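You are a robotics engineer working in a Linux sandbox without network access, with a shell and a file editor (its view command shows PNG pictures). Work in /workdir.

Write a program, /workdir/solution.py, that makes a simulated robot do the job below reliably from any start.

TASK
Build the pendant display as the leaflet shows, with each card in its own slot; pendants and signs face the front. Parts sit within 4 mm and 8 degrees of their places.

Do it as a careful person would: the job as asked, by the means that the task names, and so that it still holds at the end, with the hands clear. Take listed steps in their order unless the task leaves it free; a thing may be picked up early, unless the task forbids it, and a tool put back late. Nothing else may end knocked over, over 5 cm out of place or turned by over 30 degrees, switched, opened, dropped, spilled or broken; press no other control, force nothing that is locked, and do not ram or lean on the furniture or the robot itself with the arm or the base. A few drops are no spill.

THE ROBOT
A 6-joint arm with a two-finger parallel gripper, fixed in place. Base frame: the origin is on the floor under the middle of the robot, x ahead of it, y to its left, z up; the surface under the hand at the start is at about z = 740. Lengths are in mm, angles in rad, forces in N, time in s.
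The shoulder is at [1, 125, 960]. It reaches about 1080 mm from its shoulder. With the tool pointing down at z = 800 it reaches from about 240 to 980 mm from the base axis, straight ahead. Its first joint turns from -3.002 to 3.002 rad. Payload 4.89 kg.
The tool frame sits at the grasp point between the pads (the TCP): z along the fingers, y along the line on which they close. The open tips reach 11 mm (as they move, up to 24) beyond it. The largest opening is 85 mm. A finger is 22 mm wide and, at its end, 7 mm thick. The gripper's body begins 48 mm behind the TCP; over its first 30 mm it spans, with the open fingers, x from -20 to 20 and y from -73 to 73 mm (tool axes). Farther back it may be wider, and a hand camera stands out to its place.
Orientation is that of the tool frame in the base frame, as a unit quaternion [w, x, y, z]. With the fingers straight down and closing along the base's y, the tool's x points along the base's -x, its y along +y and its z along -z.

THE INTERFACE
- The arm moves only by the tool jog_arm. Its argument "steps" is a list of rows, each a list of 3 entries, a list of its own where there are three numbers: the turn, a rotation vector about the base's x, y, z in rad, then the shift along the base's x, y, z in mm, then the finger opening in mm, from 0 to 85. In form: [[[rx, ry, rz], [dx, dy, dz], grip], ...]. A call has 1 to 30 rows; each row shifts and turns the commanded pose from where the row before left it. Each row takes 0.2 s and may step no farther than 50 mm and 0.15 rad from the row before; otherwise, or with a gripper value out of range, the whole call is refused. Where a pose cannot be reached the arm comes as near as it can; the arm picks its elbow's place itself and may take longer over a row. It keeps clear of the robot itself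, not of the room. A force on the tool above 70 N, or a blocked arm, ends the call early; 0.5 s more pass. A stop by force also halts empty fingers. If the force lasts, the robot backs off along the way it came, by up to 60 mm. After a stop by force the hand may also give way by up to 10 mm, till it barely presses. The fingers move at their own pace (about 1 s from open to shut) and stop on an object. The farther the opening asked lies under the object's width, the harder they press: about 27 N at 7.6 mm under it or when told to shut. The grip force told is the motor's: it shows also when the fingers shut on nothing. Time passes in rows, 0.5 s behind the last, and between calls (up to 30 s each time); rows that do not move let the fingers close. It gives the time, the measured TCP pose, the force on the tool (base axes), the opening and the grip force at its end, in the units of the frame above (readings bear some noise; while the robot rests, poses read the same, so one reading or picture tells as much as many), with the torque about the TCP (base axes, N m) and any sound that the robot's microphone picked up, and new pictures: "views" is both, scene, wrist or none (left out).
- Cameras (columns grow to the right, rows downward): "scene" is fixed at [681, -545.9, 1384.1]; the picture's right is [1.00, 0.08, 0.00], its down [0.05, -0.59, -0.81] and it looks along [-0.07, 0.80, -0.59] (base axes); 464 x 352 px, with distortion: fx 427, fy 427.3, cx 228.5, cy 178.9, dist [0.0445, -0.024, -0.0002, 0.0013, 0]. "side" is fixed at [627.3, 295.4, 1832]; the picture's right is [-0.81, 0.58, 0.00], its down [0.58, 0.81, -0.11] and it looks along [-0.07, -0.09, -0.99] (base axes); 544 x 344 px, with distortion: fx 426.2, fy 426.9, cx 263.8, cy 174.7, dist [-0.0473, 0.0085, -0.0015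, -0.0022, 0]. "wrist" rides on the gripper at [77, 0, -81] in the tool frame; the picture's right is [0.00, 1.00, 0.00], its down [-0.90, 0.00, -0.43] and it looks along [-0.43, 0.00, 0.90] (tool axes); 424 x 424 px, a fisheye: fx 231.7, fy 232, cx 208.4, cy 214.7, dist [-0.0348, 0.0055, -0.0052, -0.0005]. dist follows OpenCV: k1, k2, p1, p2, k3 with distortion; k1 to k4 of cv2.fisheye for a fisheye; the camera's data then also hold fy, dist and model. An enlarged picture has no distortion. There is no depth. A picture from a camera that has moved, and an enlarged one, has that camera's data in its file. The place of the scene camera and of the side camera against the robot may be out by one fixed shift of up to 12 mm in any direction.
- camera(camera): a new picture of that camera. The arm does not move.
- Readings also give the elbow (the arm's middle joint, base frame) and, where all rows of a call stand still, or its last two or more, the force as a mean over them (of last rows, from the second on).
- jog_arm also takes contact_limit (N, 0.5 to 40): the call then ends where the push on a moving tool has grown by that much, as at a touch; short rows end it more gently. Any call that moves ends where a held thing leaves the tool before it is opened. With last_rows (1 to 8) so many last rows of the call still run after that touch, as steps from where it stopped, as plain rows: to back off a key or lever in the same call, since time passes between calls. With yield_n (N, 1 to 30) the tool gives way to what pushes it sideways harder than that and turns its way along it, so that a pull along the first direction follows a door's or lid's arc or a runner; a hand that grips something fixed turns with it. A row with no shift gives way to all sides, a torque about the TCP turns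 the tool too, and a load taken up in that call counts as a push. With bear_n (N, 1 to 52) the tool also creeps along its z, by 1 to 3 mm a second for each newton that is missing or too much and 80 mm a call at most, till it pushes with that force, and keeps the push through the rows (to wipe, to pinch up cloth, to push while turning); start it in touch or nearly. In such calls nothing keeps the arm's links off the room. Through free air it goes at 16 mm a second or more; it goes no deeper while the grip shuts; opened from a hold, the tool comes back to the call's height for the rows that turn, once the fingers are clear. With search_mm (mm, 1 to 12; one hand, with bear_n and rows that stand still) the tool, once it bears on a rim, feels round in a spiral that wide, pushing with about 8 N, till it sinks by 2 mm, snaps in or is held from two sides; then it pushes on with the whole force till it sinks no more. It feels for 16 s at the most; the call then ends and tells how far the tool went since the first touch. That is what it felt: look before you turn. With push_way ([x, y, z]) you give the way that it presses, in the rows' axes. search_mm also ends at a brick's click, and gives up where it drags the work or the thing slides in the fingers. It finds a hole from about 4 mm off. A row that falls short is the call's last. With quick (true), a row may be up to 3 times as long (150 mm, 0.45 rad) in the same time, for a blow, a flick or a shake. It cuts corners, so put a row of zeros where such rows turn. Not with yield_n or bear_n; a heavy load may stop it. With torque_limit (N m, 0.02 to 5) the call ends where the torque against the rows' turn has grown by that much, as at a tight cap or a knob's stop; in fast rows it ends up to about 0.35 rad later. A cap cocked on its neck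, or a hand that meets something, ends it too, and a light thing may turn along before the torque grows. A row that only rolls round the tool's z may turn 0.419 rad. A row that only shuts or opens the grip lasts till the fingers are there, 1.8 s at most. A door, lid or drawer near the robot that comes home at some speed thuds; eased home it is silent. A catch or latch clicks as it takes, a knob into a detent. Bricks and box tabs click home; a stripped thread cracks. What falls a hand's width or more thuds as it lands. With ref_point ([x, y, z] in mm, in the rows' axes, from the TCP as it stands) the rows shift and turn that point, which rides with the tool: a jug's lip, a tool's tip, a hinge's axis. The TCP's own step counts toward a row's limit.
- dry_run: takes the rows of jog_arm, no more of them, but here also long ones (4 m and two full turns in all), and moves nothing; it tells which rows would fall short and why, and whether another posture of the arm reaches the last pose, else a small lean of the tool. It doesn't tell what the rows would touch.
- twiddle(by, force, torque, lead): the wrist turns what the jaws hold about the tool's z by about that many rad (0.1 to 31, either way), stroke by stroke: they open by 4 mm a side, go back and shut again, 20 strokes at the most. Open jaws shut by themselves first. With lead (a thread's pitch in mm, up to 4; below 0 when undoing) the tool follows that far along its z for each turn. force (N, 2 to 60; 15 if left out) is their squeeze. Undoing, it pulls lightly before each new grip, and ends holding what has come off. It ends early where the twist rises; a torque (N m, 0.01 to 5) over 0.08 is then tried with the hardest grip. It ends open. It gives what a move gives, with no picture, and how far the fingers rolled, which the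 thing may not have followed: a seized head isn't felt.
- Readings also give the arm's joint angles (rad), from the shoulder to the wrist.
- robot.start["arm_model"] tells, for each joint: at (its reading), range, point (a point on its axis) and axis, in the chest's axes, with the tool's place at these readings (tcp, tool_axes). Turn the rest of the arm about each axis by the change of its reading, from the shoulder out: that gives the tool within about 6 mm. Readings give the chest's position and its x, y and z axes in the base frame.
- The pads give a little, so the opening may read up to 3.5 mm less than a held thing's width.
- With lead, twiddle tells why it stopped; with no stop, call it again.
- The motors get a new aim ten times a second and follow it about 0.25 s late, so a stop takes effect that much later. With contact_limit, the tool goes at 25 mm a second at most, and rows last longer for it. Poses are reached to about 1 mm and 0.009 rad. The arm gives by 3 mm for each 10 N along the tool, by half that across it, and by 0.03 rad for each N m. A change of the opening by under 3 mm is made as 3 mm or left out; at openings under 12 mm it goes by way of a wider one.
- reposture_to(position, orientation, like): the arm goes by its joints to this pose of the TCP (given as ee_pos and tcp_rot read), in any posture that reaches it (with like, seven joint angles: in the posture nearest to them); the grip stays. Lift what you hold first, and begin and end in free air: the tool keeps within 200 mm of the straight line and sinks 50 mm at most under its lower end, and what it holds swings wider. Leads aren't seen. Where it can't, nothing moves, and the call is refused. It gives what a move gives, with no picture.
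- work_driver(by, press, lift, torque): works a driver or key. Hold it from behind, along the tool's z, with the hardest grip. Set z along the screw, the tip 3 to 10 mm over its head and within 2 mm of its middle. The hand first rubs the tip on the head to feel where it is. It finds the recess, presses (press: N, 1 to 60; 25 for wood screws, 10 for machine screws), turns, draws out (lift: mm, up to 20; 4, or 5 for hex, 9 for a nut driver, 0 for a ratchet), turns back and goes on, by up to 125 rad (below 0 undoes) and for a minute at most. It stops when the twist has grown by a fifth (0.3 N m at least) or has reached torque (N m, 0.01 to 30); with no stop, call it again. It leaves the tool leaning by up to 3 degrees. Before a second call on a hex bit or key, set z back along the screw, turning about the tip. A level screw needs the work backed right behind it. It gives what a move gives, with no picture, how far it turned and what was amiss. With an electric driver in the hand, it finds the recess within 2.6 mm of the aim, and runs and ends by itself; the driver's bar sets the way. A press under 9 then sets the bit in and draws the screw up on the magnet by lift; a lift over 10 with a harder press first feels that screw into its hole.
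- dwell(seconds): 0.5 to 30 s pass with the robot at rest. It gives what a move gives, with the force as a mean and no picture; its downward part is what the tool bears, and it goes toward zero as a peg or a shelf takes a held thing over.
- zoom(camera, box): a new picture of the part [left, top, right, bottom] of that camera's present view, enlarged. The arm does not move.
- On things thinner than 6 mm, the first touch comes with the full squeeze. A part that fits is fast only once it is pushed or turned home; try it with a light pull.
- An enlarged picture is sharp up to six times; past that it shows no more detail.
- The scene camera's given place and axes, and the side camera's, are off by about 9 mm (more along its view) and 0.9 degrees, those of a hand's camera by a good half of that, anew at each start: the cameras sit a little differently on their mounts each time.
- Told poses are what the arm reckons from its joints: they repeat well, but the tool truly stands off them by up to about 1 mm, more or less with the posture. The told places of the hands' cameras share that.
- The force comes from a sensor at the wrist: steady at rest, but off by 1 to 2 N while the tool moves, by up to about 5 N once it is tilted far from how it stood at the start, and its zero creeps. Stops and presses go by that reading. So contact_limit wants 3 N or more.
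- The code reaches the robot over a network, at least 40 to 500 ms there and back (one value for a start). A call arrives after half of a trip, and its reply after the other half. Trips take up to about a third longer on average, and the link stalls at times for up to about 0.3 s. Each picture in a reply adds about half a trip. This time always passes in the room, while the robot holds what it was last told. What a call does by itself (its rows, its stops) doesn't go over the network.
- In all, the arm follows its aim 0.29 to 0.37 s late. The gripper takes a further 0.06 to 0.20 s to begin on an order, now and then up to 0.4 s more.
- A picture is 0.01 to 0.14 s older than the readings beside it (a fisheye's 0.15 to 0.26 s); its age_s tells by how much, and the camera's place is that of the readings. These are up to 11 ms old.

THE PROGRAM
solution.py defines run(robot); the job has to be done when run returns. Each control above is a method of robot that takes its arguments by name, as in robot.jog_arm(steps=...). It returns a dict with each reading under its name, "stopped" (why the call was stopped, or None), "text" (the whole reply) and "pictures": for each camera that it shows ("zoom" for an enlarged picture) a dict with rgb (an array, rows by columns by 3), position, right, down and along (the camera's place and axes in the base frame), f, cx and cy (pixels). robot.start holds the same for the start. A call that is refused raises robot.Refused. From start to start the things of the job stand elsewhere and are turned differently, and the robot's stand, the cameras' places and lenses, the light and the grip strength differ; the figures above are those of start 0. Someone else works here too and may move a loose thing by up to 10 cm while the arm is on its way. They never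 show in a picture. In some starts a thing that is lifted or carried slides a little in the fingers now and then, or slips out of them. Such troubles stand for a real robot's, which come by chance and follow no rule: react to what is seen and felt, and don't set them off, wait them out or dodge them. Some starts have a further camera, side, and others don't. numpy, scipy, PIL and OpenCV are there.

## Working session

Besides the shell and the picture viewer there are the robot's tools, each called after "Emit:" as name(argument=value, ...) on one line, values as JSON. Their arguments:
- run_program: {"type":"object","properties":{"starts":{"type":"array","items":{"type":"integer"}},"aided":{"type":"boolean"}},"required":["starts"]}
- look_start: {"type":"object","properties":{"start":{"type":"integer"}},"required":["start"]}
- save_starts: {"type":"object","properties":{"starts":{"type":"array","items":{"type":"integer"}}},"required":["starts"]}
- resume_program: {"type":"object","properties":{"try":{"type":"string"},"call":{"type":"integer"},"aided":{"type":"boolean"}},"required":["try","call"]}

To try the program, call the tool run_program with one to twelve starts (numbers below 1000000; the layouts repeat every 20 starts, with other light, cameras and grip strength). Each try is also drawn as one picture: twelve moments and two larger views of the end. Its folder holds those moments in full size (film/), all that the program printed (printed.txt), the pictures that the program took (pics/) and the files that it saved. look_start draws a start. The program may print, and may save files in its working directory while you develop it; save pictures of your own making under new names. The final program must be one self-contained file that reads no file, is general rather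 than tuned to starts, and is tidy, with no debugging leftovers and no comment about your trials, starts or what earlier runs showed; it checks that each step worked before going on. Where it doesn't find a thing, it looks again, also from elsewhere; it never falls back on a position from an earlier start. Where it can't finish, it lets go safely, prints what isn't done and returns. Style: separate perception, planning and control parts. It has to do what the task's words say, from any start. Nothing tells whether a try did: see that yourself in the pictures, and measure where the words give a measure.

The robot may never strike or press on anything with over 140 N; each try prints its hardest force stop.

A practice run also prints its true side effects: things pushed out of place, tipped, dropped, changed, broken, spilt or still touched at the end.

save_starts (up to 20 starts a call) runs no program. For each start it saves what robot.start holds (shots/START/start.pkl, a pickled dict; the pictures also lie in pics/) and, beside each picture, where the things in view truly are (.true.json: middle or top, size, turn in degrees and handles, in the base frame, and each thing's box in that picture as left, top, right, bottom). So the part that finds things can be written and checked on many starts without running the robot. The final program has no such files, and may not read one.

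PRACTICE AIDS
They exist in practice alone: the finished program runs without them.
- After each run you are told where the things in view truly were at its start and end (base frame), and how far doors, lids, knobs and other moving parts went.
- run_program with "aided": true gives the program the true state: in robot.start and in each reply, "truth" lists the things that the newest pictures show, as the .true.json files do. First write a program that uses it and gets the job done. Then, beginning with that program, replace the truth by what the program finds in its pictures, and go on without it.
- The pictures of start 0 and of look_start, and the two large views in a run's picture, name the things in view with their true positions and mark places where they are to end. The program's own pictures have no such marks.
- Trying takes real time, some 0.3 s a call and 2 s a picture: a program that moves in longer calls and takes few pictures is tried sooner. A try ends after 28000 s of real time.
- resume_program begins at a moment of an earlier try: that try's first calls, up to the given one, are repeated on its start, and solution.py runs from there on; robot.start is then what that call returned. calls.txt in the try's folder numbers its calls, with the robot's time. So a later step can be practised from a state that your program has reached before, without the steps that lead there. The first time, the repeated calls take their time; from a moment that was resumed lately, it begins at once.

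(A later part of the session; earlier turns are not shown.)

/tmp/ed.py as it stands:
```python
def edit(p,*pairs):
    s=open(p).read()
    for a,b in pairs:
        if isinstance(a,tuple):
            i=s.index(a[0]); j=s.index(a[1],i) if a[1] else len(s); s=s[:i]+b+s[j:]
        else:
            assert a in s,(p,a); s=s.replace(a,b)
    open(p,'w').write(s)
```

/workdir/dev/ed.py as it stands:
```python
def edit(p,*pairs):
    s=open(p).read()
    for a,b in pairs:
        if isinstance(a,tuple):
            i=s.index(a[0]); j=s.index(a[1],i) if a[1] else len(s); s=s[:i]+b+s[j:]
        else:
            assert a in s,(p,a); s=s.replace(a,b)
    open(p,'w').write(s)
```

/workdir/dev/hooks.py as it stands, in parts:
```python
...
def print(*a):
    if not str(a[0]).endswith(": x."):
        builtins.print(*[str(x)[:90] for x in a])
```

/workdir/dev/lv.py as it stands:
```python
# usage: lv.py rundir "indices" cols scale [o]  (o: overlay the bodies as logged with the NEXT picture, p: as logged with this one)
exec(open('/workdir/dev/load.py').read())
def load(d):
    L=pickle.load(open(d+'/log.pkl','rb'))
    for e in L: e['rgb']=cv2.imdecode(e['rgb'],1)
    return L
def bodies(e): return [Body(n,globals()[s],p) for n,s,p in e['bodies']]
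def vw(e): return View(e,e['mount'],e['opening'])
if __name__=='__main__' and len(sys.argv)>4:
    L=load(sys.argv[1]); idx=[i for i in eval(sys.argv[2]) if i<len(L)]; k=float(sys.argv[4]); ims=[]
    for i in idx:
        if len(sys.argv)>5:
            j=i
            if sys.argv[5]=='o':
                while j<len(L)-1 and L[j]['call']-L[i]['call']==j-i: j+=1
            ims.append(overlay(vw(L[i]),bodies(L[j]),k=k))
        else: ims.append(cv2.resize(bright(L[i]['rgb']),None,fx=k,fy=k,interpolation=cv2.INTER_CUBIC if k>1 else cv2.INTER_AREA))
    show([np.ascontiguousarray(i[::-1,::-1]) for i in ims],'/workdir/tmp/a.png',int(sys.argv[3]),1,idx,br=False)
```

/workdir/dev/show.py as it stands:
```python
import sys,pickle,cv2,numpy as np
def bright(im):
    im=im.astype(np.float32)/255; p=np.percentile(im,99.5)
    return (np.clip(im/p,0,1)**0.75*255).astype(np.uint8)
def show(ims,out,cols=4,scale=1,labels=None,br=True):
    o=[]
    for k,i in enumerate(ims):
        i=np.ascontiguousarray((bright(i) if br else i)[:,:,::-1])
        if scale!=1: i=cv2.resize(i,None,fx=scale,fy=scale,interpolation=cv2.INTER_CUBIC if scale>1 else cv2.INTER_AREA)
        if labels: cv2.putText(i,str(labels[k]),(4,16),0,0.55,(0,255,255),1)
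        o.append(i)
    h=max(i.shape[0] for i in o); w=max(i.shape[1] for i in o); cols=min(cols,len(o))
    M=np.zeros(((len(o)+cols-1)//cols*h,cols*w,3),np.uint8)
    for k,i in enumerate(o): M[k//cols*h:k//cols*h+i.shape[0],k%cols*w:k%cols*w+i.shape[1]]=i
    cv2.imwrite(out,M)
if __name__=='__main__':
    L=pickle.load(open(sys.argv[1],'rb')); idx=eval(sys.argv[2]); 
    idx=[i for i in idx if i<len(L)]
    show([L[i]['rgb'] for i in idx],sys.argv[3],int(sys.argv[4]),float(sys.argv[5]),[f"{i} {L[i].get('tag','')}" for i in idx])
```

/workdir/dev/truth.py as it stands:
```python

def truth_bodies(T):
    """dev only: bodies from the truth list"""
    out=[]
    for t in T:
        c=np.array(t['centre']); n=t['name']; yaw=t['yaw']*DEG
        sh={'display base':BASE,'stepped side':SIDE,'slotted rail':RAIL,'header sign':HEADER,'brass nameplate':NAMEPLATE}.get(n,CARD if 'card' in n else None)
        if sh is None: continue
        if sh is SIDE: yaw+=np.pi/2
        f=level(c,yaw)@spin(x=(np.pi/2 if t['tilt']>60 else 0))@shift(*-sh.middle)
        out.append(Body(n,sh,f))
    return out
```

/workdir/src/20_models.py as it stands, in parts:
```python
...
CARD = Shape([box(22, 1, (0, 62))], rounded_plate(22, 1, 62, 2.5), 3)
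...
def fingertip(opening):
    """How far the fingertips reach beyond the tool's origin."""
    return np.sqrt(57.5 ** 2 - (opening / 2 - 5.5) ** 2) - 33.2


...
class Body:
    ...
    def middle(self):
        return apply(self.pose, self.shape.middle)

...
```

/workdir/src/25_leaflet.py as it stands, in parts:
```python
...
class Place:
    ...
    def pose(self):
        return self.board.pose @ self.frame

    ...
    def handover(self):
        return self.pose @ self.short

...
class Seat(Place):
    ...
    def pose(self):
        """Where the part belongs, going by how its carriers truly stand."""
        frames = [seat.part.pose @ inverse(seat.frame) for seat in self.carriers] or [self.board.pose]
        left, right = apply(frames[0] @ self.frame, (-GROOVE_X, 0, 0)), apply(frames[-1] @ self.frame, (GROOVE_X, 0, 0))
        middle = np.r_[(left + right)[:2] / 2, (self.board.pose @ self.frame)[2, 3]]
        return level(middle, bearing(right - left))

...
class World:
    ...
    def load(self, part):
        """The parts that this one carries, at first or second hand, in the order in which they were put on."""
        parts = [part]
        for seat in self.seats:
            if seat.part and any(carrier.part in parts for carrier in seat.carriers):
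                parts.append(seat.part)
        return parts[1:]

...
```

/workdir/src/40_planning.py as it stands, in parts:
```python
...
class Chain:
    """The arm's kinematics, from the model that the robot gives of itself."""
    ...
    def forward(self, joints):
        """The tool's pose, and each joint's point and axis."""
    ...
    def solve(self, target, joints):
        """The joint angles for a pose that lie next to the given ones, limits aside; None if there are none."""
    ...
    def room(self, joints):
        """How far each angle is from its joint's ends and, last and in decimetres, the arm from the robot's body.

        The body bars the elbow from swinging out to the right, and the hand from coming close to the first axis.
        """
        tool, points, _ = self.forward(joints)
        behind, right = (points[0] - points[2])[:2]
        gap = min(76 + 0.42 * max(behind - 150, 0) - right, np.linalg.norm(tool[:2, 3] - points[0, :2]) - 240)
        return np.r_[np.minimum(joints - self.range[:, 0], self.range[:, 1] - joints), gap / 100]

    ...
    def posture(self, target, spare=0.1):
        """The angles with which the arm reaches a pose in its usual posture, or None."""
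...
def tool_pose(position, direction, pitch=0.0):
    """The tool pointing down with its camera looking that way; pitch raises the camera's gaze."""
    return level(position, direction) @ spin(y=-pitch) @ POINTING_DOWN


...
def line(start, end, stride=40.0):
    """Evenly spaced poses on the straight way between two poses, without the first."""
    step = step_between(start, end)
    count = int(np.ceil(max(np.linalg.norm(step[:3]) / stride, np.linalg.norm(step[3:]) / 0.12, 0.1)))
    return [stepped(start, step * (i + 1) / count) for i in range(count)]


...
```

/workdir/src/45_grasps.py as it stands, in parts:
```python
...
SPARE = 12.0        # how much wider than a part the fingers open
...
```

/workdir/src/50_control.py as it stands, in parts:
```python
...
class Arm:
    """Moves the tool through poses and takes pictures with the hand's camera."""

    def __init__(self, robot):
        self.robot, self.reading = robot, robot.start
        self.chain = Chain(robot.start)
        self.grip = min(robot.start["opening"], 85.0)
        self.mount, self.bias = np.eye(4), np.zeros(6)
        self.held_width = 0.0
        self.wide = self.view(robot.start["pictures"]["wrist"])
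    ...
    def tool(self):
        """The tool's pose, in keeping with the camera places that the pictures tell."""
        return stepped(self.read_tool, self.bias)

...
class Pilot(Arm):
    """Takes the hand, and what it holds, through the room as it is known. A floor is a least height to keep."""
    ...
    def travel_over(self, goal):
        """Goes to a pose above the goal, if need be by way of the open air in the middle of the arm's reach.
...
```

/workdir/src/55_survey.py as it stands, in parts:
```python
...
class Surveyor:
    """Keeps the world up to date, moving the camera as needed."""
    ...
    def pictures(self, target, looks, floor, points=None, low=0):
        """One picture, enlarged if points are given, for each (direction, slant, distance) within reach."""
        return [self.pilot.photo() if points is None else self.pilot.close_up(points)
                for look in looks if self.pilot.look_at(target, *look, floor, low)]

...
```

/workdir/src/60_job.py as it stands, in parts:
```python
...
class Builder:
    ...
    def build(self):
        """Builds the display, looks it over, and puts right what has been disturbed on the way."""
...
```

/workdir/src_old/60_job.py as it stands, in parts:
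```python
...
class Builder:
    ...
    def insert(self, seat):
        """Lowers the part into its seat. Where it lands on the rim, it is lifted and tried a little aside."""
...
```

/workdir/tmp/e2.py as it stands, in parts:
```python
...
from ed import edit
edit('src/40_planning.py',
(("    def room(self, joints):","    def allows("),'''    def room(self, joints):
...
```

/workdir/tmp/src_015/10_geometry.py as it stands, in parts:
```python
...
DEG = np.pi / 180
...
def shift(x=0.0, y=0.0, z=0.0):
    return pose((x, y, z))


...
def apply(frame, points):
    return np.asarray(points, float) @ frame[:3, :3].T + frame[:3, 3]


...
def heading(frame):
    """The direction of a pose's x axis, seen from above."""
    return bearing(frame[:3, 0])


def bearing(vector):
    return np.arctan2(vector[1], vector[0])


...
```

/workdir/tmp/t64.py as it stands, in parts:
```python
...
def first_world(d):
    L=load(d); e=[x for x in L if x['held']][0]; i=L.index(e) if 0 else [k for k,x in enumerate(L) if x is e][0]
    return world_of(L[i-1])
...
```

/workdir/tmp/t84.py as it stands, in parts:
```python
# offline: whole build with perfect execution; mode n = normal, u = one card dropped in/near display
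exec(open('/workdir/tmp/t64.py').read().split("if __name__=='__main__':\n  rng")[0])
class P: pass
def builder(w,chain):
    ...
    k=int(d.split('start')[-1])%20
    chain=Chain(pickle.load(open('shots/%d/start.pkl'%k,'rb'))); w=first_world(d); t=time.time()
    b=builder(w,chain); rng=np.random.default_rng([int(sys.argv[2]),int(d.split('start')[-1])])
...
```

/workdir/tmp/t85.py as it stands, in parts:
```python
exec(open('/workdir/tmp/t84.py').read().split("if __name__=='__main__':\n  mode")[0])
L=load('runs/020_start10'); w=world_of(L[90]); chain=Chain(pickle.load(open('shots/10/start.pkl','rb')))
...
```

```bash
cd /workdir; cat > tmp/t105.py <<'E'
# offline: routes and looks of a whole build with a kinematic stand-in for the robot
exec(open('/workdir/tmp/t84.py').read().split("if __name__=='__main__':\n  mode")[0])
N=collections.Counter()
def note(*a): N[a[0]]+=1
class Fake(Pilot):
    def __init__(s,st,w):
        s.chain=Chain(st); s.world=w; s.held=s.grasp=None; s.grip=85.; s.j=s.chain.zero.copy(); s.aim=s.chain.tool.copy(); s.rows=0; s.worst=9
    joints=property(lambda s:s.j); opening=property(lambda s:s.grip); tool=property(lambda s:s.aim)
    def follow(s,poses,**k):
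        for f in poses:
            s.j=s.chain.solve(f,s.j); s.rows+=1; s.worst=min(s.worst,s.chain.room(s.j)[-1])
        s.aim=poses[-1]
    def photo(s): return 1
    def close_up(s,p): return 1
    def look_at(s,*a,**k):
        r=Pilot.look_at(s,*a,**k); N['nolook' if not r else 'look']+=1; return r
for d in sys.argv[1:]:
    N.clear(); k=int(d.split('start')[-1])%20; st=pickle.load(open('shots/%d/start.pkl'%k,'rb')); w=first_world(d); t=time.time()
    p=Fake(st,w); b=builder(w,p.chain); inner=b.attempt; S=Surveyor(p,w,st['pictures']['scene']); fails=[]
    outward=bearing(S.centre); sideways=np.array([-np.sin(outward),np.cos(outward),0])
    for off in (300,0,-300): S.pictures(S.centre+off*sideways,[(outward,25,470)],280)
    S.pictures(w.base.middle,[(bearing(w.base.middle)+s*DEG,sl,370) for s,sl in((-95,12),(95,20),(0,42))],190)
    S.pictures(w.tray.middle,[(bearing(w.tray.middle),10,360)],190)
    S.pictures(apply(w.rack.pose,(0,16,35)),[(heading(w.rack.pose)+np.pi/2,38,330)],60)
    first=dict(N)
    def attempt(m,seat):
      try:
        part=m.part; p.grip=m.grip.width+SPARE; part.pose=m.start; hover=m.start@m.grip.tool@shift(z=-m.grip.standoff)
        p.travel_over(hover); p.follow(line(p.aim,hover)+line(hover,m.start@m.grip.tool)); p.held,p.grasp=part,m.grip.tool; p.grip=m.grip.width
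        p.follow([shift(z=22)@p.aim]); e=shift(*m.place.way*(m.place.depth+21))@m.place.handover@p.grasp
        p.travel_over(e); p.follow(line(p.aim,e)+line(e,m.place.handover@p.grasp)); p.held=None
        p.follow(line(p.aim,p.aim@shift(z=-m.grip.standoff)))
      except Trouble as tr: fails.append(seat.name); p.held=None
      inner(m,seat)
      pts=part.corners; mid=part.middle; aside=-0.8*np.sign(seat.frame[0,3]) if seat.kind=='side' else 0.3
      S.pictures(mid,[(heading(w.base.pose)+np.pi/2+aside,42,200+0.4*np.linalg.norm(np.ptp(pts,axis=0)))],60,low=14)
      if N['MOVES']%5==0:
        for turn,sl in((-100,30),(0,0),(0,35),(100,30),(180,20)):
            tg=np.r_[(w.tray.middle if N['MOVES']%10 else w.base.middle)[:2],755]; p.look_at(tg,bearing(tg)+turn*DEG,sl,330,190,14)
      N['MOVES']+=1
    b.attempt=attempt
    import io,contextlib
    with contextlib.redirect_stdout(io.StringIO()): b.build()
    print(k,b.out.replace(' .','.')[:90],first,dict(N),'fails',fails,[s.name for s in w.seats if not s.part],'rows',p.rows,'worst %.2f %.0fs'%(p.worst,time.time()-t),flush=True)
E
ls -d runs/01[789]_* runs/024_* | tr '\n' ' '; (python3 tmp/t105.py runs/017_* runs/019_* > tmp/o1.txt 2>&1 &); python3 tmp/t105.py runs/018_* > tmp/o2.txt 2>&1; sleep 100; cat tmp/o1.txt tmp/o2.txt | cut -c1-260
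```

```text
runs/017_start20 runs/017_start28 runs/017_start34 runs/017_start36 runs/017_start38 runs/017_start39 runs/018_start21 runs/018_start22 runs/018_start23 runs/018_start24 runs/018_start25 runs/018_start26 runs/018_start27 runs/018_start29 runs/019_start30 runs/019_start31 runs/019_start32 runs/019_start33 runs/019_start35 runs/019_start37 runs/019_start41 runs/019_start42 runs/024_start43 runs/024_start45 runs/024_start48 runs/024_start50 runs/024_start52 runs/024_start53 runs/024_start55 runs/024_start56 runs/024_start57 runs/024_start61 0 .... rail:Sd(w24 10>10).............. {'look': 8} {'look': 47, 'MOVES': 19} fails [] [] rows 2012 worst 0.20 17s
8 ................... {'look': 8} {'look': 47, 'MOVES': 19} fails [] [] rows 2180 worst 0.05 10s
14  rail:t(w24 0>0)................... {'look': 8} {'look': 48, 'MOVES': 20} fails [] [] rows 2176 worst 0.22 10s
16 .............. card:Sd(w2 30>30).... {'look': 8} {'look': 47, 'MOVES': 19} fails [] [] rows 2168 worst 0.11 10s
18 ................... {'look': 8} {'look': 47, 'MOVES': 19} fails [] [] rows 2120 worst 0.13 10s
19 ........... card:Sd(w2 30>30)..... name:td(w3 30>30). {'look': 8} {'look': 47, 'MOVES': 19, 'FAILED': 7} fails [] ['white bar card'] rows 2694 worst 0.10 19s
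10 .... rail:t(w18 1>52)............... {'look': 8} {'look': 48, 'MOVES': 20} fails [] [] rows 2708 worst 0.49 16s
11 ........... card:Sd(w2 30>30).. card:rd(w2 45>45).... name:Sd(w3 20>22) {'look': 8} {'look': 47, 'MOVES': 20, 'nolook': 1} fails [] [] rows 2712 worst 0.10 13s
12 ................... {'look': 8} {'look': 47, 'MOVES': 19, 'DETOUR': 2} fails ['top rail'] [] rows 2090 worst 0.36 11s
1 .............. card:Sd(w2 30>30).... {'look': 8} {'look': 47, 'MOVES': 19} fails [] [] rows 2137 worst 0.11 11s
2 ........... card:Sd(w2 30>30)..... name:td(w3 30>30). {'look': 8} {'look': 47, 'MOVES': 19, 'FAILED': 7, 'DETOUR': 1} fails [] ['white bar card'] rows 2199 worst 0.04 17s
Traceback (most recent call last):
  File "/workdir/tmp/t105.py", line 43, in <module>
    with contextlib.redirect_stdout(io.StringIO()): b.build()
                                                    ~~~~~~~^^
  File "/workdir/src/60_job.py", line 197, in build
    while any(self.fill(seat) for seat in seats if seat.ready and self.may_work_on(seat)):
          ~~~^^^^^^^^^^^^^^^^^^^^^^^^^^^^^^^^^^^^^^^^^^^^^^^^^^^^^^^^^^^^^^^^^^^^^^^^^^^^
  File "/workdir/src/60_job.py", line 197, in <genexpr>
    while any(self.fill(seat) for seat in seats if seat.ready and self.may_work_on(seat)):
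              ~~~~~~~~~^^^^^^
  File "/workdir/src/60_job.py", line 219, in fill
    self.attempt(self.next_step(seat), seat)
    ~~~~~~~~~~~~^^^^^^^^^^^^^^^^^^^^^^^^^^^^
  File "/workdir/tmp/t105.py", line 28, in attempt
    part=m.part; p.grip=m.grip.width+SPARE; part.pose=m.start; hover=m.start@m.grip.tool@shift(z=-m.grip.standoff)
                        ^^^^^^
AttributeError: 'Drag' object has no attribute 'grip'
```

```bash
cd /workdir; sed 's#/workdir/src/#/workdir/bak_src_027/#' dev/load.py > tmp/load_old.py; grep -l "dev/load.py" tmp/t64.py dev/lv.py; head -3 tmp/t64.py; python3 - <<'E'
s=open('/workdir/tmp/t84.py').read()
pre=s.split("if __name__=='__main__':\n  mode")
open('/workdir/tmp/t84old.py','w').write(pre[0]+"for _f in sorted(glob.glob('/workdir/bak_src_027/[456]*.py')): exec(compile(open(_f).read(),_f,'exec'))\nif __name__=='__main__':\n  mode"+pre[1])
E
(python3 tmp/t84old.py n 0 runs/018_start22 runs/017_start39 runs/018_start23 runs/019_start31 runs/019_start32 runs/018_start21 > tmp/o1.txt 2>&1 &) ; python3 tmp/t84.py n 0 runs/018_start22 runs/017_start39 runs/018_start23 runs/019_start31 runs/019_start32 runs/018_start21 2>&1 | cut -c1-250; sleep 5; echo old; cut -c1-250 tmp/o1.txt
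```

```text
dev/lv.py
exec(open('/workdir/dev/lv.py').read().split("if __name__")[0])
def note(*a): pass
def world_of(e):
018_start22 ........... card:Sd(w2 30>30)..... name:td(w3 30>30). leaflet [-212.  -67.] | missing ['white bar card'] steps 47 12s
017_start39 ........... card:Sd(w2 30>30)..... name:td(w3 30>30). leaflet [190. 172.] | missing ['white bar card'] steps 47 6s
018_start23 ...... card:Sd(w2 45>45) card:Sd(w2 30>30)... card:rd(w2 45>45)...... drag[279,-85] name:Sd(w3 20>22) leaflet [ 41. 188.] | missing ['white bar card'] steps 48 22s
019_start31 ........... card:Sd(w2 30>30).. card:rd(w2 45>45).... name:Sd(w3 20>22) leaflet [210.  72.] | missing [] steps 20 2s
019_start32 ................... leaflet [-167.  -42.] | missing [] steps 19 0s
018_start21 .............. card:Sd(w2 30>30).... leaflet [-104.  208.] | missing [] steps 19 1s
old
018_start22 ................... leaflet [-212.  -67.] | missing [] steps 19 3s
017_start39 ................... leaflet [190. 172.] | missing [] steps 19 1s
018_start23 ................... leaflet [ 41. 188.] | missing [] steps 19 1s
019_start31 ................... leaflet [210.  72.] | missing [] steps 19 1s
019_start32 ................... leaflet [-167.  -42.] | missing [] steps 19 1s
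018_start21 ................... leaflet [-104.  208.] | missing [] steps 19 1s
```

```bash
cd /workdir; cat > tmp/t106.py <<'E'
exec(open('/workdir/tmp/t84.py').read().split("if __name__=='__main__':\n  mode")[0])
for d in sys.argv[1:]:
    k=int(d.split('start')[-1])%20; chain=Chain(pickle.load(open('shots/%d/start.pkl'%k,'rb'))); w=first_world(d); out=[]
    chain.allows=lambda j,s: j is not None
    for s in w.seats[13:17]+w.seats[-1:]:
        s.carriers=(); top=CARD.high[2] if 'card' in s.name else 32
        row=[]
        for way in (0,np.pi):
          for h in (0,45,100):
            t=shift(z=h)@w.base.pose@s.frame@tool_pose((0,0,top-12),way)@shift(z=-fingertip(2))
            j=chain.posture(t); tt,p,_=chain.forward(j)
            if way==0: row.append('%d/%d/%d'%(chain.room(j)[-1]*100, p[2][1], np.linalg.norm(tt[:2,3]-p[0,:2])))
        out.append(' '.join(row))
    print(k,w.base.middle.round(),' | '.join(out))
E
python3 tmp/t106.py runs/018_start22 runs/017_start39 runs/018_start23 runs/019_start31 runs/018_start21 runs/017_start36
```

```text
2 [689. 126. 750.] 112/36/695 110/34/696 108/32/696 | 94/18/646 93/17/646 92/16/646 | 79/3/598 79/3/598 80/4/598 | 67/-8/552 70/-5/552 73/-2/552 | 96/20/600 94/18/600 92/16/601
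19 [639. 112. 751.] 55/-20/538 61/-14/538 67/-8/538 | 63/-12/583 66/-9/583 69/-6/583 | 75/0/631 76/0/631 77/1/631 | 90/14/681 90/14/681 89/13/681 | 56/-19/630 59/-16/630 62/-13/630
3 [571. 124. 750.] 89/13/463 86/10/463 83/7/463 | 81/5/485 82/6/485 82/6/485 | 70/-5/512 74/-1/513 77/1/513 | 56/-19/545 62/-13/546 67/-8/546 | 67/-8/466 72/-3/466 77/1/465
11 [591. 150. 750.] 67/-8/497 72/-3/497 77/1/497 | 75/0/544 77/1/544 78/2/544 | 88/12/593 87/11/593 86/10/593 | 104/28/644 102/26/644 99/23/644 | 71/-4/590 73/-2/590 75/0/590
1 [552. 183. 750.] 100/24/469 92/16/469 84/8/469 | 93/17/485 89/13/485 85/9/485 | 84/8/508 84/7/508 83/7/508 | 73/-3/537 75/0/537 77/1/537 | 84/8/462 83/7/462 83/7/462
16 [639. 193. 749.] 114/38/556 108/32/556 102/26/556 | 101/25/571 98/22/571 95/19/571 | 88/12/592 87/11/592 86/10/592 | 72/-3/618 74/-1/618 75/0/618 | 89/13/546 87/11/546 86/10/546
```

```bash
cd /workdir; cat > tmp/e3.py <<'E'
import sys; sys.path.insert(0,'dev')
from ed import edit
edit('src/40_planning.py',
("The body bars the elbow from swinging out to the right, and","The body bars an elbow that leans back from swinging out to the right, and"),
("""        behind, right = (points[0] - points[2])[:2]
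""","""        behind, right = (points[0] - points[2])[:2] * (joints[1] < 0)
"""))
edit('src/40_planning.py',
("The body bars an elbow that leans back from swinging out to the right, and the hand from coming close to the first axis.",
 "The body bars an elbow that leans back from swinging out to the right, and the hand from the first axis."))
E
python3 tmp/e3.py; sed -i 's/    def attempt(m,seat):/    def attempt(m,seat):\n      if isinstance(m,Drag): return inner(m,seat)/' tmp/t105.py; (python3 tmp/t105.py runs/017_* runs/019_start3[0-3] > tmp/o1.txt 2>&1 &); python3 tmp/t105.py runs/018_* runs/019_start3[57] > tmp/o2.txt 2>&1; sleep 15; cat tmp/o1.txt tmp/o2.txt | cut -c1-260
```

```text
0 .... rail:Sd(w24 10>10).............. {'look': 8} {'look': 47, 'MOVES': 19} fails [] [] rows 2014 worst 0.38 20s
8 ................... {'look': 8} {'look': 47, 'MOVES': 19} fails [] [] rows 2171 worst 0.18 10s
14  rail:t(w24 0>0)................... {'look': 8} {'look': 48, 'MOVES': 20} fails [] [] rows 2176 worst 0.22 10s
16 ................... {'look': 8} {'look': 47, 'MOVES': 19} fails [] [] rows 2165 worst 0.17 10s
18 ................... {'look': 8} {'look': 47, 'MOVES': 19} fails [] [] rows 2123 worst 0.55 11s
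19 ................... {'look': 8} {'look': 47, 'MOVES': 19} fails [] [] rows 2590 worst 0.16 14s
10 .... rail:t(w18 1>52)............... {'look': 8} {'look': 48, 'MOVES': 20} fails [] [] rows 2708 worst 0.75 18s
11 ................... {'look': 8} {'look': 47, 'MOVES': 19} fails [] [] rows 2592 worst 0.17 13s
12 ................... {'look': 8} {'look': 47, 'MOVES': 19, 'DETOUR': 2} fails ['top rail'] [] rows 2090 worst 0.60 12s
1 ................... {'look': 8} {'look': 47, 'MOVES': 19} fails [] [] rows 2152 worst 0.11 13s
2 ................... {'look': 8} {'look': 47, 'MOVES': 19} fails [] [] rows 2106 worst 0.40 11s
3 ................... {'look': 8} {'look': 47, 'MOVES': 19} fails [] [] rows 2167 worst 0.18 10s
4 ................... {'look': 8} {'look': 47, 'MOVES': 19} fails [] [] rows 2214 worst 0.07 10s
5 ................... {'look': 8} {'look': 47, 'MOVES': 19} fails [] [] rows 2832 worst 0.16 12s
6 ................... {'look': 8} {'look': 47, 'MOVES': 19} fails [] [] rows 2073 worst 0.55 11s
7 ................... {'look': 8} {'look': 47, 'MOVES': 19} fails [] [] rows 2117 worst 0.61 11s
9 ................... {'look': 8} {'look': 47, 'MOVES': 19, 'DETOUR': 2} fails [] [] rows 2309 worst 0.09 18s
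15 .... rail:t(w18 0>52)............... {'look': 8} {'look': 48, 'MOVES': 20} fails [] [] rows 2262 worst 0.30 14s
17 ................... {'look': 8} {'look': 47, 'MOVES': 19} fails [] [] rows 2164 worst 0.13 11s
```

```bash
cd /workdir; ls; wc -l src/*.py; cat dev/build.sh; ls runs | tail -20
```

```text
__pycache__
bak_src_019
bak_src_024
bak_src_027
dev
pics
runs
shots
solution.py
src
src_old
start0
tmp
   133 src/10_geometry.py
   213 src/20_models.py
   218 src/25_leaflet.py
   242 src/30_vision.py
   305 src/35_finding.py
   206 src/37_hunting.py
   176 src/40_planning.py
   311 src/45_grasps.py
   182 src/50_control.py
   301 src/55_survey.py
   298 src/60_job.py
  2585 total
#!/bin/bash
# usage: build.sh [extra dev files...]
cd /workdir; cat src/*.py "$@" > solution.py; python3 -m py_compile solution.py && wc -l solution.py
024_start50
024_start52
024_start53
024_start55
024_start56
024_start57
024_start61
025_start52
026_start50
027_start102
027_start104
027_start106
027_start109
027_start111
027_start114
027_start117
027_start119
029_start104
030_start104
030_start7
```

```bash
cd /workdir; cat tmp/t105.py; cat src/50_control.py
```

```text
# offline: routes and looks of a whole build with a kinematic stand-in for the robot
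exec(open('/workdir/tmp/t84.py').read().split("if __name__=='__main__':\n  mode")[0])
N=collections.Counter()
def note(*a): N[a[0]]+=1
class Fake(Pilot):
    def __init__(s,st,w):
        s.chain=Chain(st); s.world=w; s.held=s.grasp=None; s.grip=85.; s.j=s.chain.zero.copy(); s.aim=s.chain.tool.copy(); s.rows=0; s.worst=9
    joints=property(lambda s:s.j); opening=property(lambda s:s.grip); tool=property(lambda s:s.aim)
    def follow(s,poses,**k):
        for f in poses:
            s.j=s.chain.solve(f,s.j); s.rows+=1; s.worst=min(s.worst,s.chain.room(s.j)[-1])
        s.aim=poses[-1]
    def photo(s): return 1
    def close_up(s,p): return 1
    def look_at(s,*a,**k):
        r=Pilot.look_at(s,*a,**k); N['nolook' if not r else 'look']+=1; return r
for d in sys.argv[1:]:
    N.clear(); k=int(d.split('start')[-1])%20; st=pickle.load(open('shots/%d/start.pkl'%k,'rb')); w=first_world(d); t=time.time()
    p=Fake(st,w); b=builder(w,p.chain); inner=b.attempt; S=Surveyor(p,w,st['pictures']['scene']); fails=[]
    outward=bearing(S.centre); sideways=np.array([-np.sin(outward),np.cos(outward),0])
    for off in (300,0,-300): S.pictures(S.centre+off*sideways,[(outward,25,470)],280)
    S.pictures(w.base.middle,[(bearing(w.base.middle)+s*DEG,sl,370) for s,sl in((-95,12),(95,20),(0,42))],190)
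    S.pictures(w.tray.middle,[(bearing(w.tray.middle),10,360)],190)
    S.pictures(apply(w.rack.pose,(0,16,35)),[(heading(w.rack.pose)+np.pi/2,38,330)],60)
    first=dict(N)
    def attempt(m,seat):
      if isinstance(m,Drag): return inner(m,seat)
      try:
        part=m.part; p.grip=m.grip.width+SPARE; part.pose=m.start; hover=m.start@m.grip.tool@shift(z=-m.grip.standoff)
        p.travel_over(hover); p.follow(line(p.aim,hover)+line(hover,m.start@m.grip.tool)); p.held,p.grasp=part,m.grip.tool; p.grip=m.grip.width
        p.follow([shift(z=22)@p.aim]); e=shift(*m.place.way*(m.place.depth+21))@m.place.handover@p.grasp
        p.travel_over(e); p.follow(line(p.aim,e)+line(e,m.place.handover@p.grasp)); p.held=None
        p.follow(line(p.aim,p.aim@shift(z=-m.grip.standoff)))
      except Trouble as tr: fails.append(seat.name); p.held=None
      inner(m,seat)
      pts=part.corners; mid=part.middle; aside=-0.8*np.sign(seat.frame[0,3]) if seat.kind=='side' else 0.3
      S.pictures(mid,[(heading(w.base.pose)+np.pi/2+aside,42,200+0.4*np.linalg.norm(np.ptp(pts,axis=0)))],60,low=14)
      if N['MOVES']%5==0:
        for turn,sl in((-100,30),(0,0),(0,35),(100,30),(180,20)):
            tg=np.r_[(w.tray.middle if N['MOVES']%10 else w.base.middle)[:2],755]; p.look_at(tg,bearing(tg)+turn*DEG,sl,330,190,14)
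      N['MOVES']+=1
    b.attempt=attempt
    import io,contextlib
    with contextlib.redirect_stdout(io.StringIO()): b.build()
    print(k,b.out.replace(' .','.')[:90],first,dict(N),'fails',fails,[s.name for s in w.seats if not s.part],'rows',p.rows,'worst %.2f %.0fs'%(p.worst,time.time()-t),flush=True)


# ======================================================================
# Control: the robot's calls, in terms of poses
# ======================================================================

PLAY = np.array([0.8, 0.8, 0.8, 0.006, 0.006, 0.006])   # how far the arm may rest from its aim
GIVE = np.array([25, 25, 25, 0.15, 0.15, 0.15])         # farther off than this, it has not followed
SHORT = "it fell short"


class Trouble(Exception):
    """A step did not go as planned."""


class Slip(Trouble):
    """The held part has left the fingers."""


class Arm:
    """Moves the tool through poses and takes pictures with the hand's camera."""

    def __init__(self, robot):
        self.robot, self.reading = robot, robot.start
        self.chain = Chain(robot.start)
        self.grip = min(robot.start["opening"], 85.0)
        self.mount, self.bias = np.eye(4), np.zeros(6)
        self.held_width = 0.0
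        self.wide = self.view(robot.start["pictures"]["wrist"])
        self.aim = self.tool

    @property
    def read_tool(self):
        w, x, y, z = self.reading["tcp_rot"]
        return pose(self.reading["ee_pos"], Rotation.from_quat([x, y, z, w]).as_rotvec())

    @property
    def tool(self):
        """The tool's pose, in keeping with the camera places that the pictures tell."""
        return stepped(self.read_tool, self.bias)

    @property
    def joints(self):
        return np.array(self.reading["joint angles"])[self.chain.live]

    @property
    def opening(self):
        return float(np.clip(max(self.reading["opening"], self.held_width), 0, 85))

    @property
    def force(self):
        return np.array(self.reading["force"])

    def follow(self, poses, rest=1, **options):
        """Goes through the poses; gives the reason if the robot stopped on the way."""
        poses, last = [self.aim, *poses] + [poses[-1]] * rest, poses[-1]
        rows = [[step[3:].tolist(), step[:3].tolist(), float(self.grip)] for step in map(step_between, poses, poses[1:])]
        for first in range(0, len(rows), 30):
            self.reading = self.robot.jog_arm(steps=rows[first:first + 30], **options)
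            missed = (np.abs(step_between(poses[:first + 31][-1], self.tool)) > GIVE).any()
            stop = self.reading["stopped"] or (SHORT if missed else None)
            if stop:
                if stop == SHORT: note("SHORT", self.joints, [l[-75:] for l in self.reading["text"].split("\n") if "out of reach" in l])  # dev
                note("STOP", stop[:58], self.force)  # dev
                break
        error = step_between(last, self.tool) * (np.linalg.norm(self.force) < 3)
        self.aim = self.stopped_aim(self.aim, last) if stop else stepped(last, error - np.clip(error, -PLAY, PLAY))
        if self.held_width and ("left the tool" in (stop or "") or not self.holds(self.held_width)):
            raise Slip("the part slipped out of the fingers")
        return stop

    def holds(self, width):
        """Whether the shut fingers have something that wide between them."""
        return max(width - 5, 0.4 * width) < self.reading["opening"] < width + 3

    def stopped_aim(self, start, end):
        """After a touch the robot's aim stays on the line it was following; after other stops it is the tool."""
        if "on the row's line" not in (self.reading["stopped"] or ""):
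            return self.tool
        way = step_between(start, end)
        return stepped(start, way * (step_between(start, self.tool)[:3] @ way[:3]) / (way[:3] @ way[:3] + 1e-9))

    def feel_to(self, goal, stride, limit):
        """Goes straight to a pose, and stops where the tool is pushed back."""
        return self.follow(line(self.aim, goal, stride), contact_limit=limit)

    def press_along(self, way, force):
        """Makes a level shift while it keeps pressing down with that force, as the sensor reads it."""
        poses = [self.aim] * 3 + line(self.aim, shift(*way) @ self.aim, 2.5)
        self.follow(poses, bear_n=float(force), push_way=[0, 0, -1], contact_limit=15)
        self.aim = self.tool

        self.grip = opening
        return self.follow([self.aim], rest=2)

    def view(self, picture):
        view = View(picture, self.mount, self.opening)
        self.bias = step_between(self.read_tool, view.tool)
        return view

    def photo(self):
        """The hand camera's whole picture."""
        return self.view(self.robot.camera(camera="wrist")["pictures"]["wrist"])

    def close_up(self, points):
        """An enlarged picture of the part of the view that holds these points."""
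        pixels = self.wide.lens(apply(inverse(self.tool @ CAMERA_IN_TOOL @ self.mount), points))
        pixels = np.clip(pixels, 0, self.wide.size)
        low, high = pixels.min(0), pixels.max(0)
        half = np.clip((high - low).max() / 2 + 8, 36, 125)
        middle = np.clip((low + high) / 2, half, self.wide.size - half)
        frame = [float(v) for v in np.r_[middle - half, middle + half]]
        return self.view(self.robot.zoom(camera="wrist", box=frame)["pictures"]["zoom"])

    def look(self, points):
        """Pictures of these points from where the hand is."""
        view = self.close_up(points)
        pixels = view.project(points)
        return [view] + ([self.photo()] if ((pixels < -20) | (pixels > view.size + 20)).any() else [])


class Pilot(Arm):
    """Takes the hand, and what it holds, through the room as it is known. A floor is a least height to keep."""

    def __init__(self, robot, world):
        super().__init__(robot)
        self.world = world
        self.held = self.grasp = None

    def moving_boxes(self):
        hand = hand_boxes(max(self.grip, self.opening))
        return np.concatenate([hand, inverse(self.grasp) @ self.held.shape.boxes]) if self.held else hand

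    def route_to(self, goal, floor):
        obstacles, floor = self.world.obstacles([self.held], 25), self.world.table + floor
        return plan_route(self.chain, self.joints, self.aim, goal, self.moving_boxes(), obstacles, floor)

    def fly(self, route):
        """Follows a route, and tells whether the arm got through; it won't go where it would come near itself."""
        stop = self.follow(route)
        if stop not in (None, SHORT):
            raise Trouble(f"the arm was stopped on its way ({stop})")
        return not stop

    def travel_over(self, goal):
        """Goes to a pose above the goal, if need be by way of the open air in the middle of the arm's reach.

        What it holds is carried low; the empty hand stays over everything.
        """
        floors = [self.world.ceiling() - self.world.table] * (not self.held) + [25.0]
        for frame in (self.aim, goal, None):
            route = next(filter(None, (self.route_to(goal, floor) for floor in floors)), None)
            if route and self.fly(route):
                return
            if frame is not None:
                self.detour(frame, floors[0])
        raise Trouble("there is no free way for the arm")

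    def detour(self, frame, floor):
        note("DETOUR")  # dev
        return self.go_to_any(detours(self.chain, frame, self.world.ceiling([self.held])), floor)

    def go_to_any(self, goals, floor):
        """Goes straight to the first of these poses that there is a route to. Tells whether there was one."""
        for goal in goals:
            route = self.route_to(goal, floor)
            if route and self.fly(route + line(route[-1], goal)):
                return True
        return False

    def visit(self, goals, floor):
        """Goes to the first of these poses that is free and within reach. Tells whether there was one."""
        obstacles = self.world.obstacles([self.held], min(floor, 150))
        goals = [goal for goal in goals
                 if clearance(goal @ self.moving_boxes(), obstacles) > 10 and self.chain.posture(goal) is not None]
        return bool(goals) and (self.go_to_any(goals, floor) or self.detour(self.aim, floor) and self.go_to_any(goals, floor))

    def look_at(self, target, direction, slant, distance, floor=60.0, low=0):
        """Turns the camera on a point, from about that direction. Tells whether it could."""
        return self.visit([gaze(target, direction + turn, (slant + more) * DEG, distance + back, low * DEG)
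                           for back in (0, 70) for turn in (0, -0.4, 0.4, -0.8, 0.8) for more in (0, 12, -12)], floor)
```

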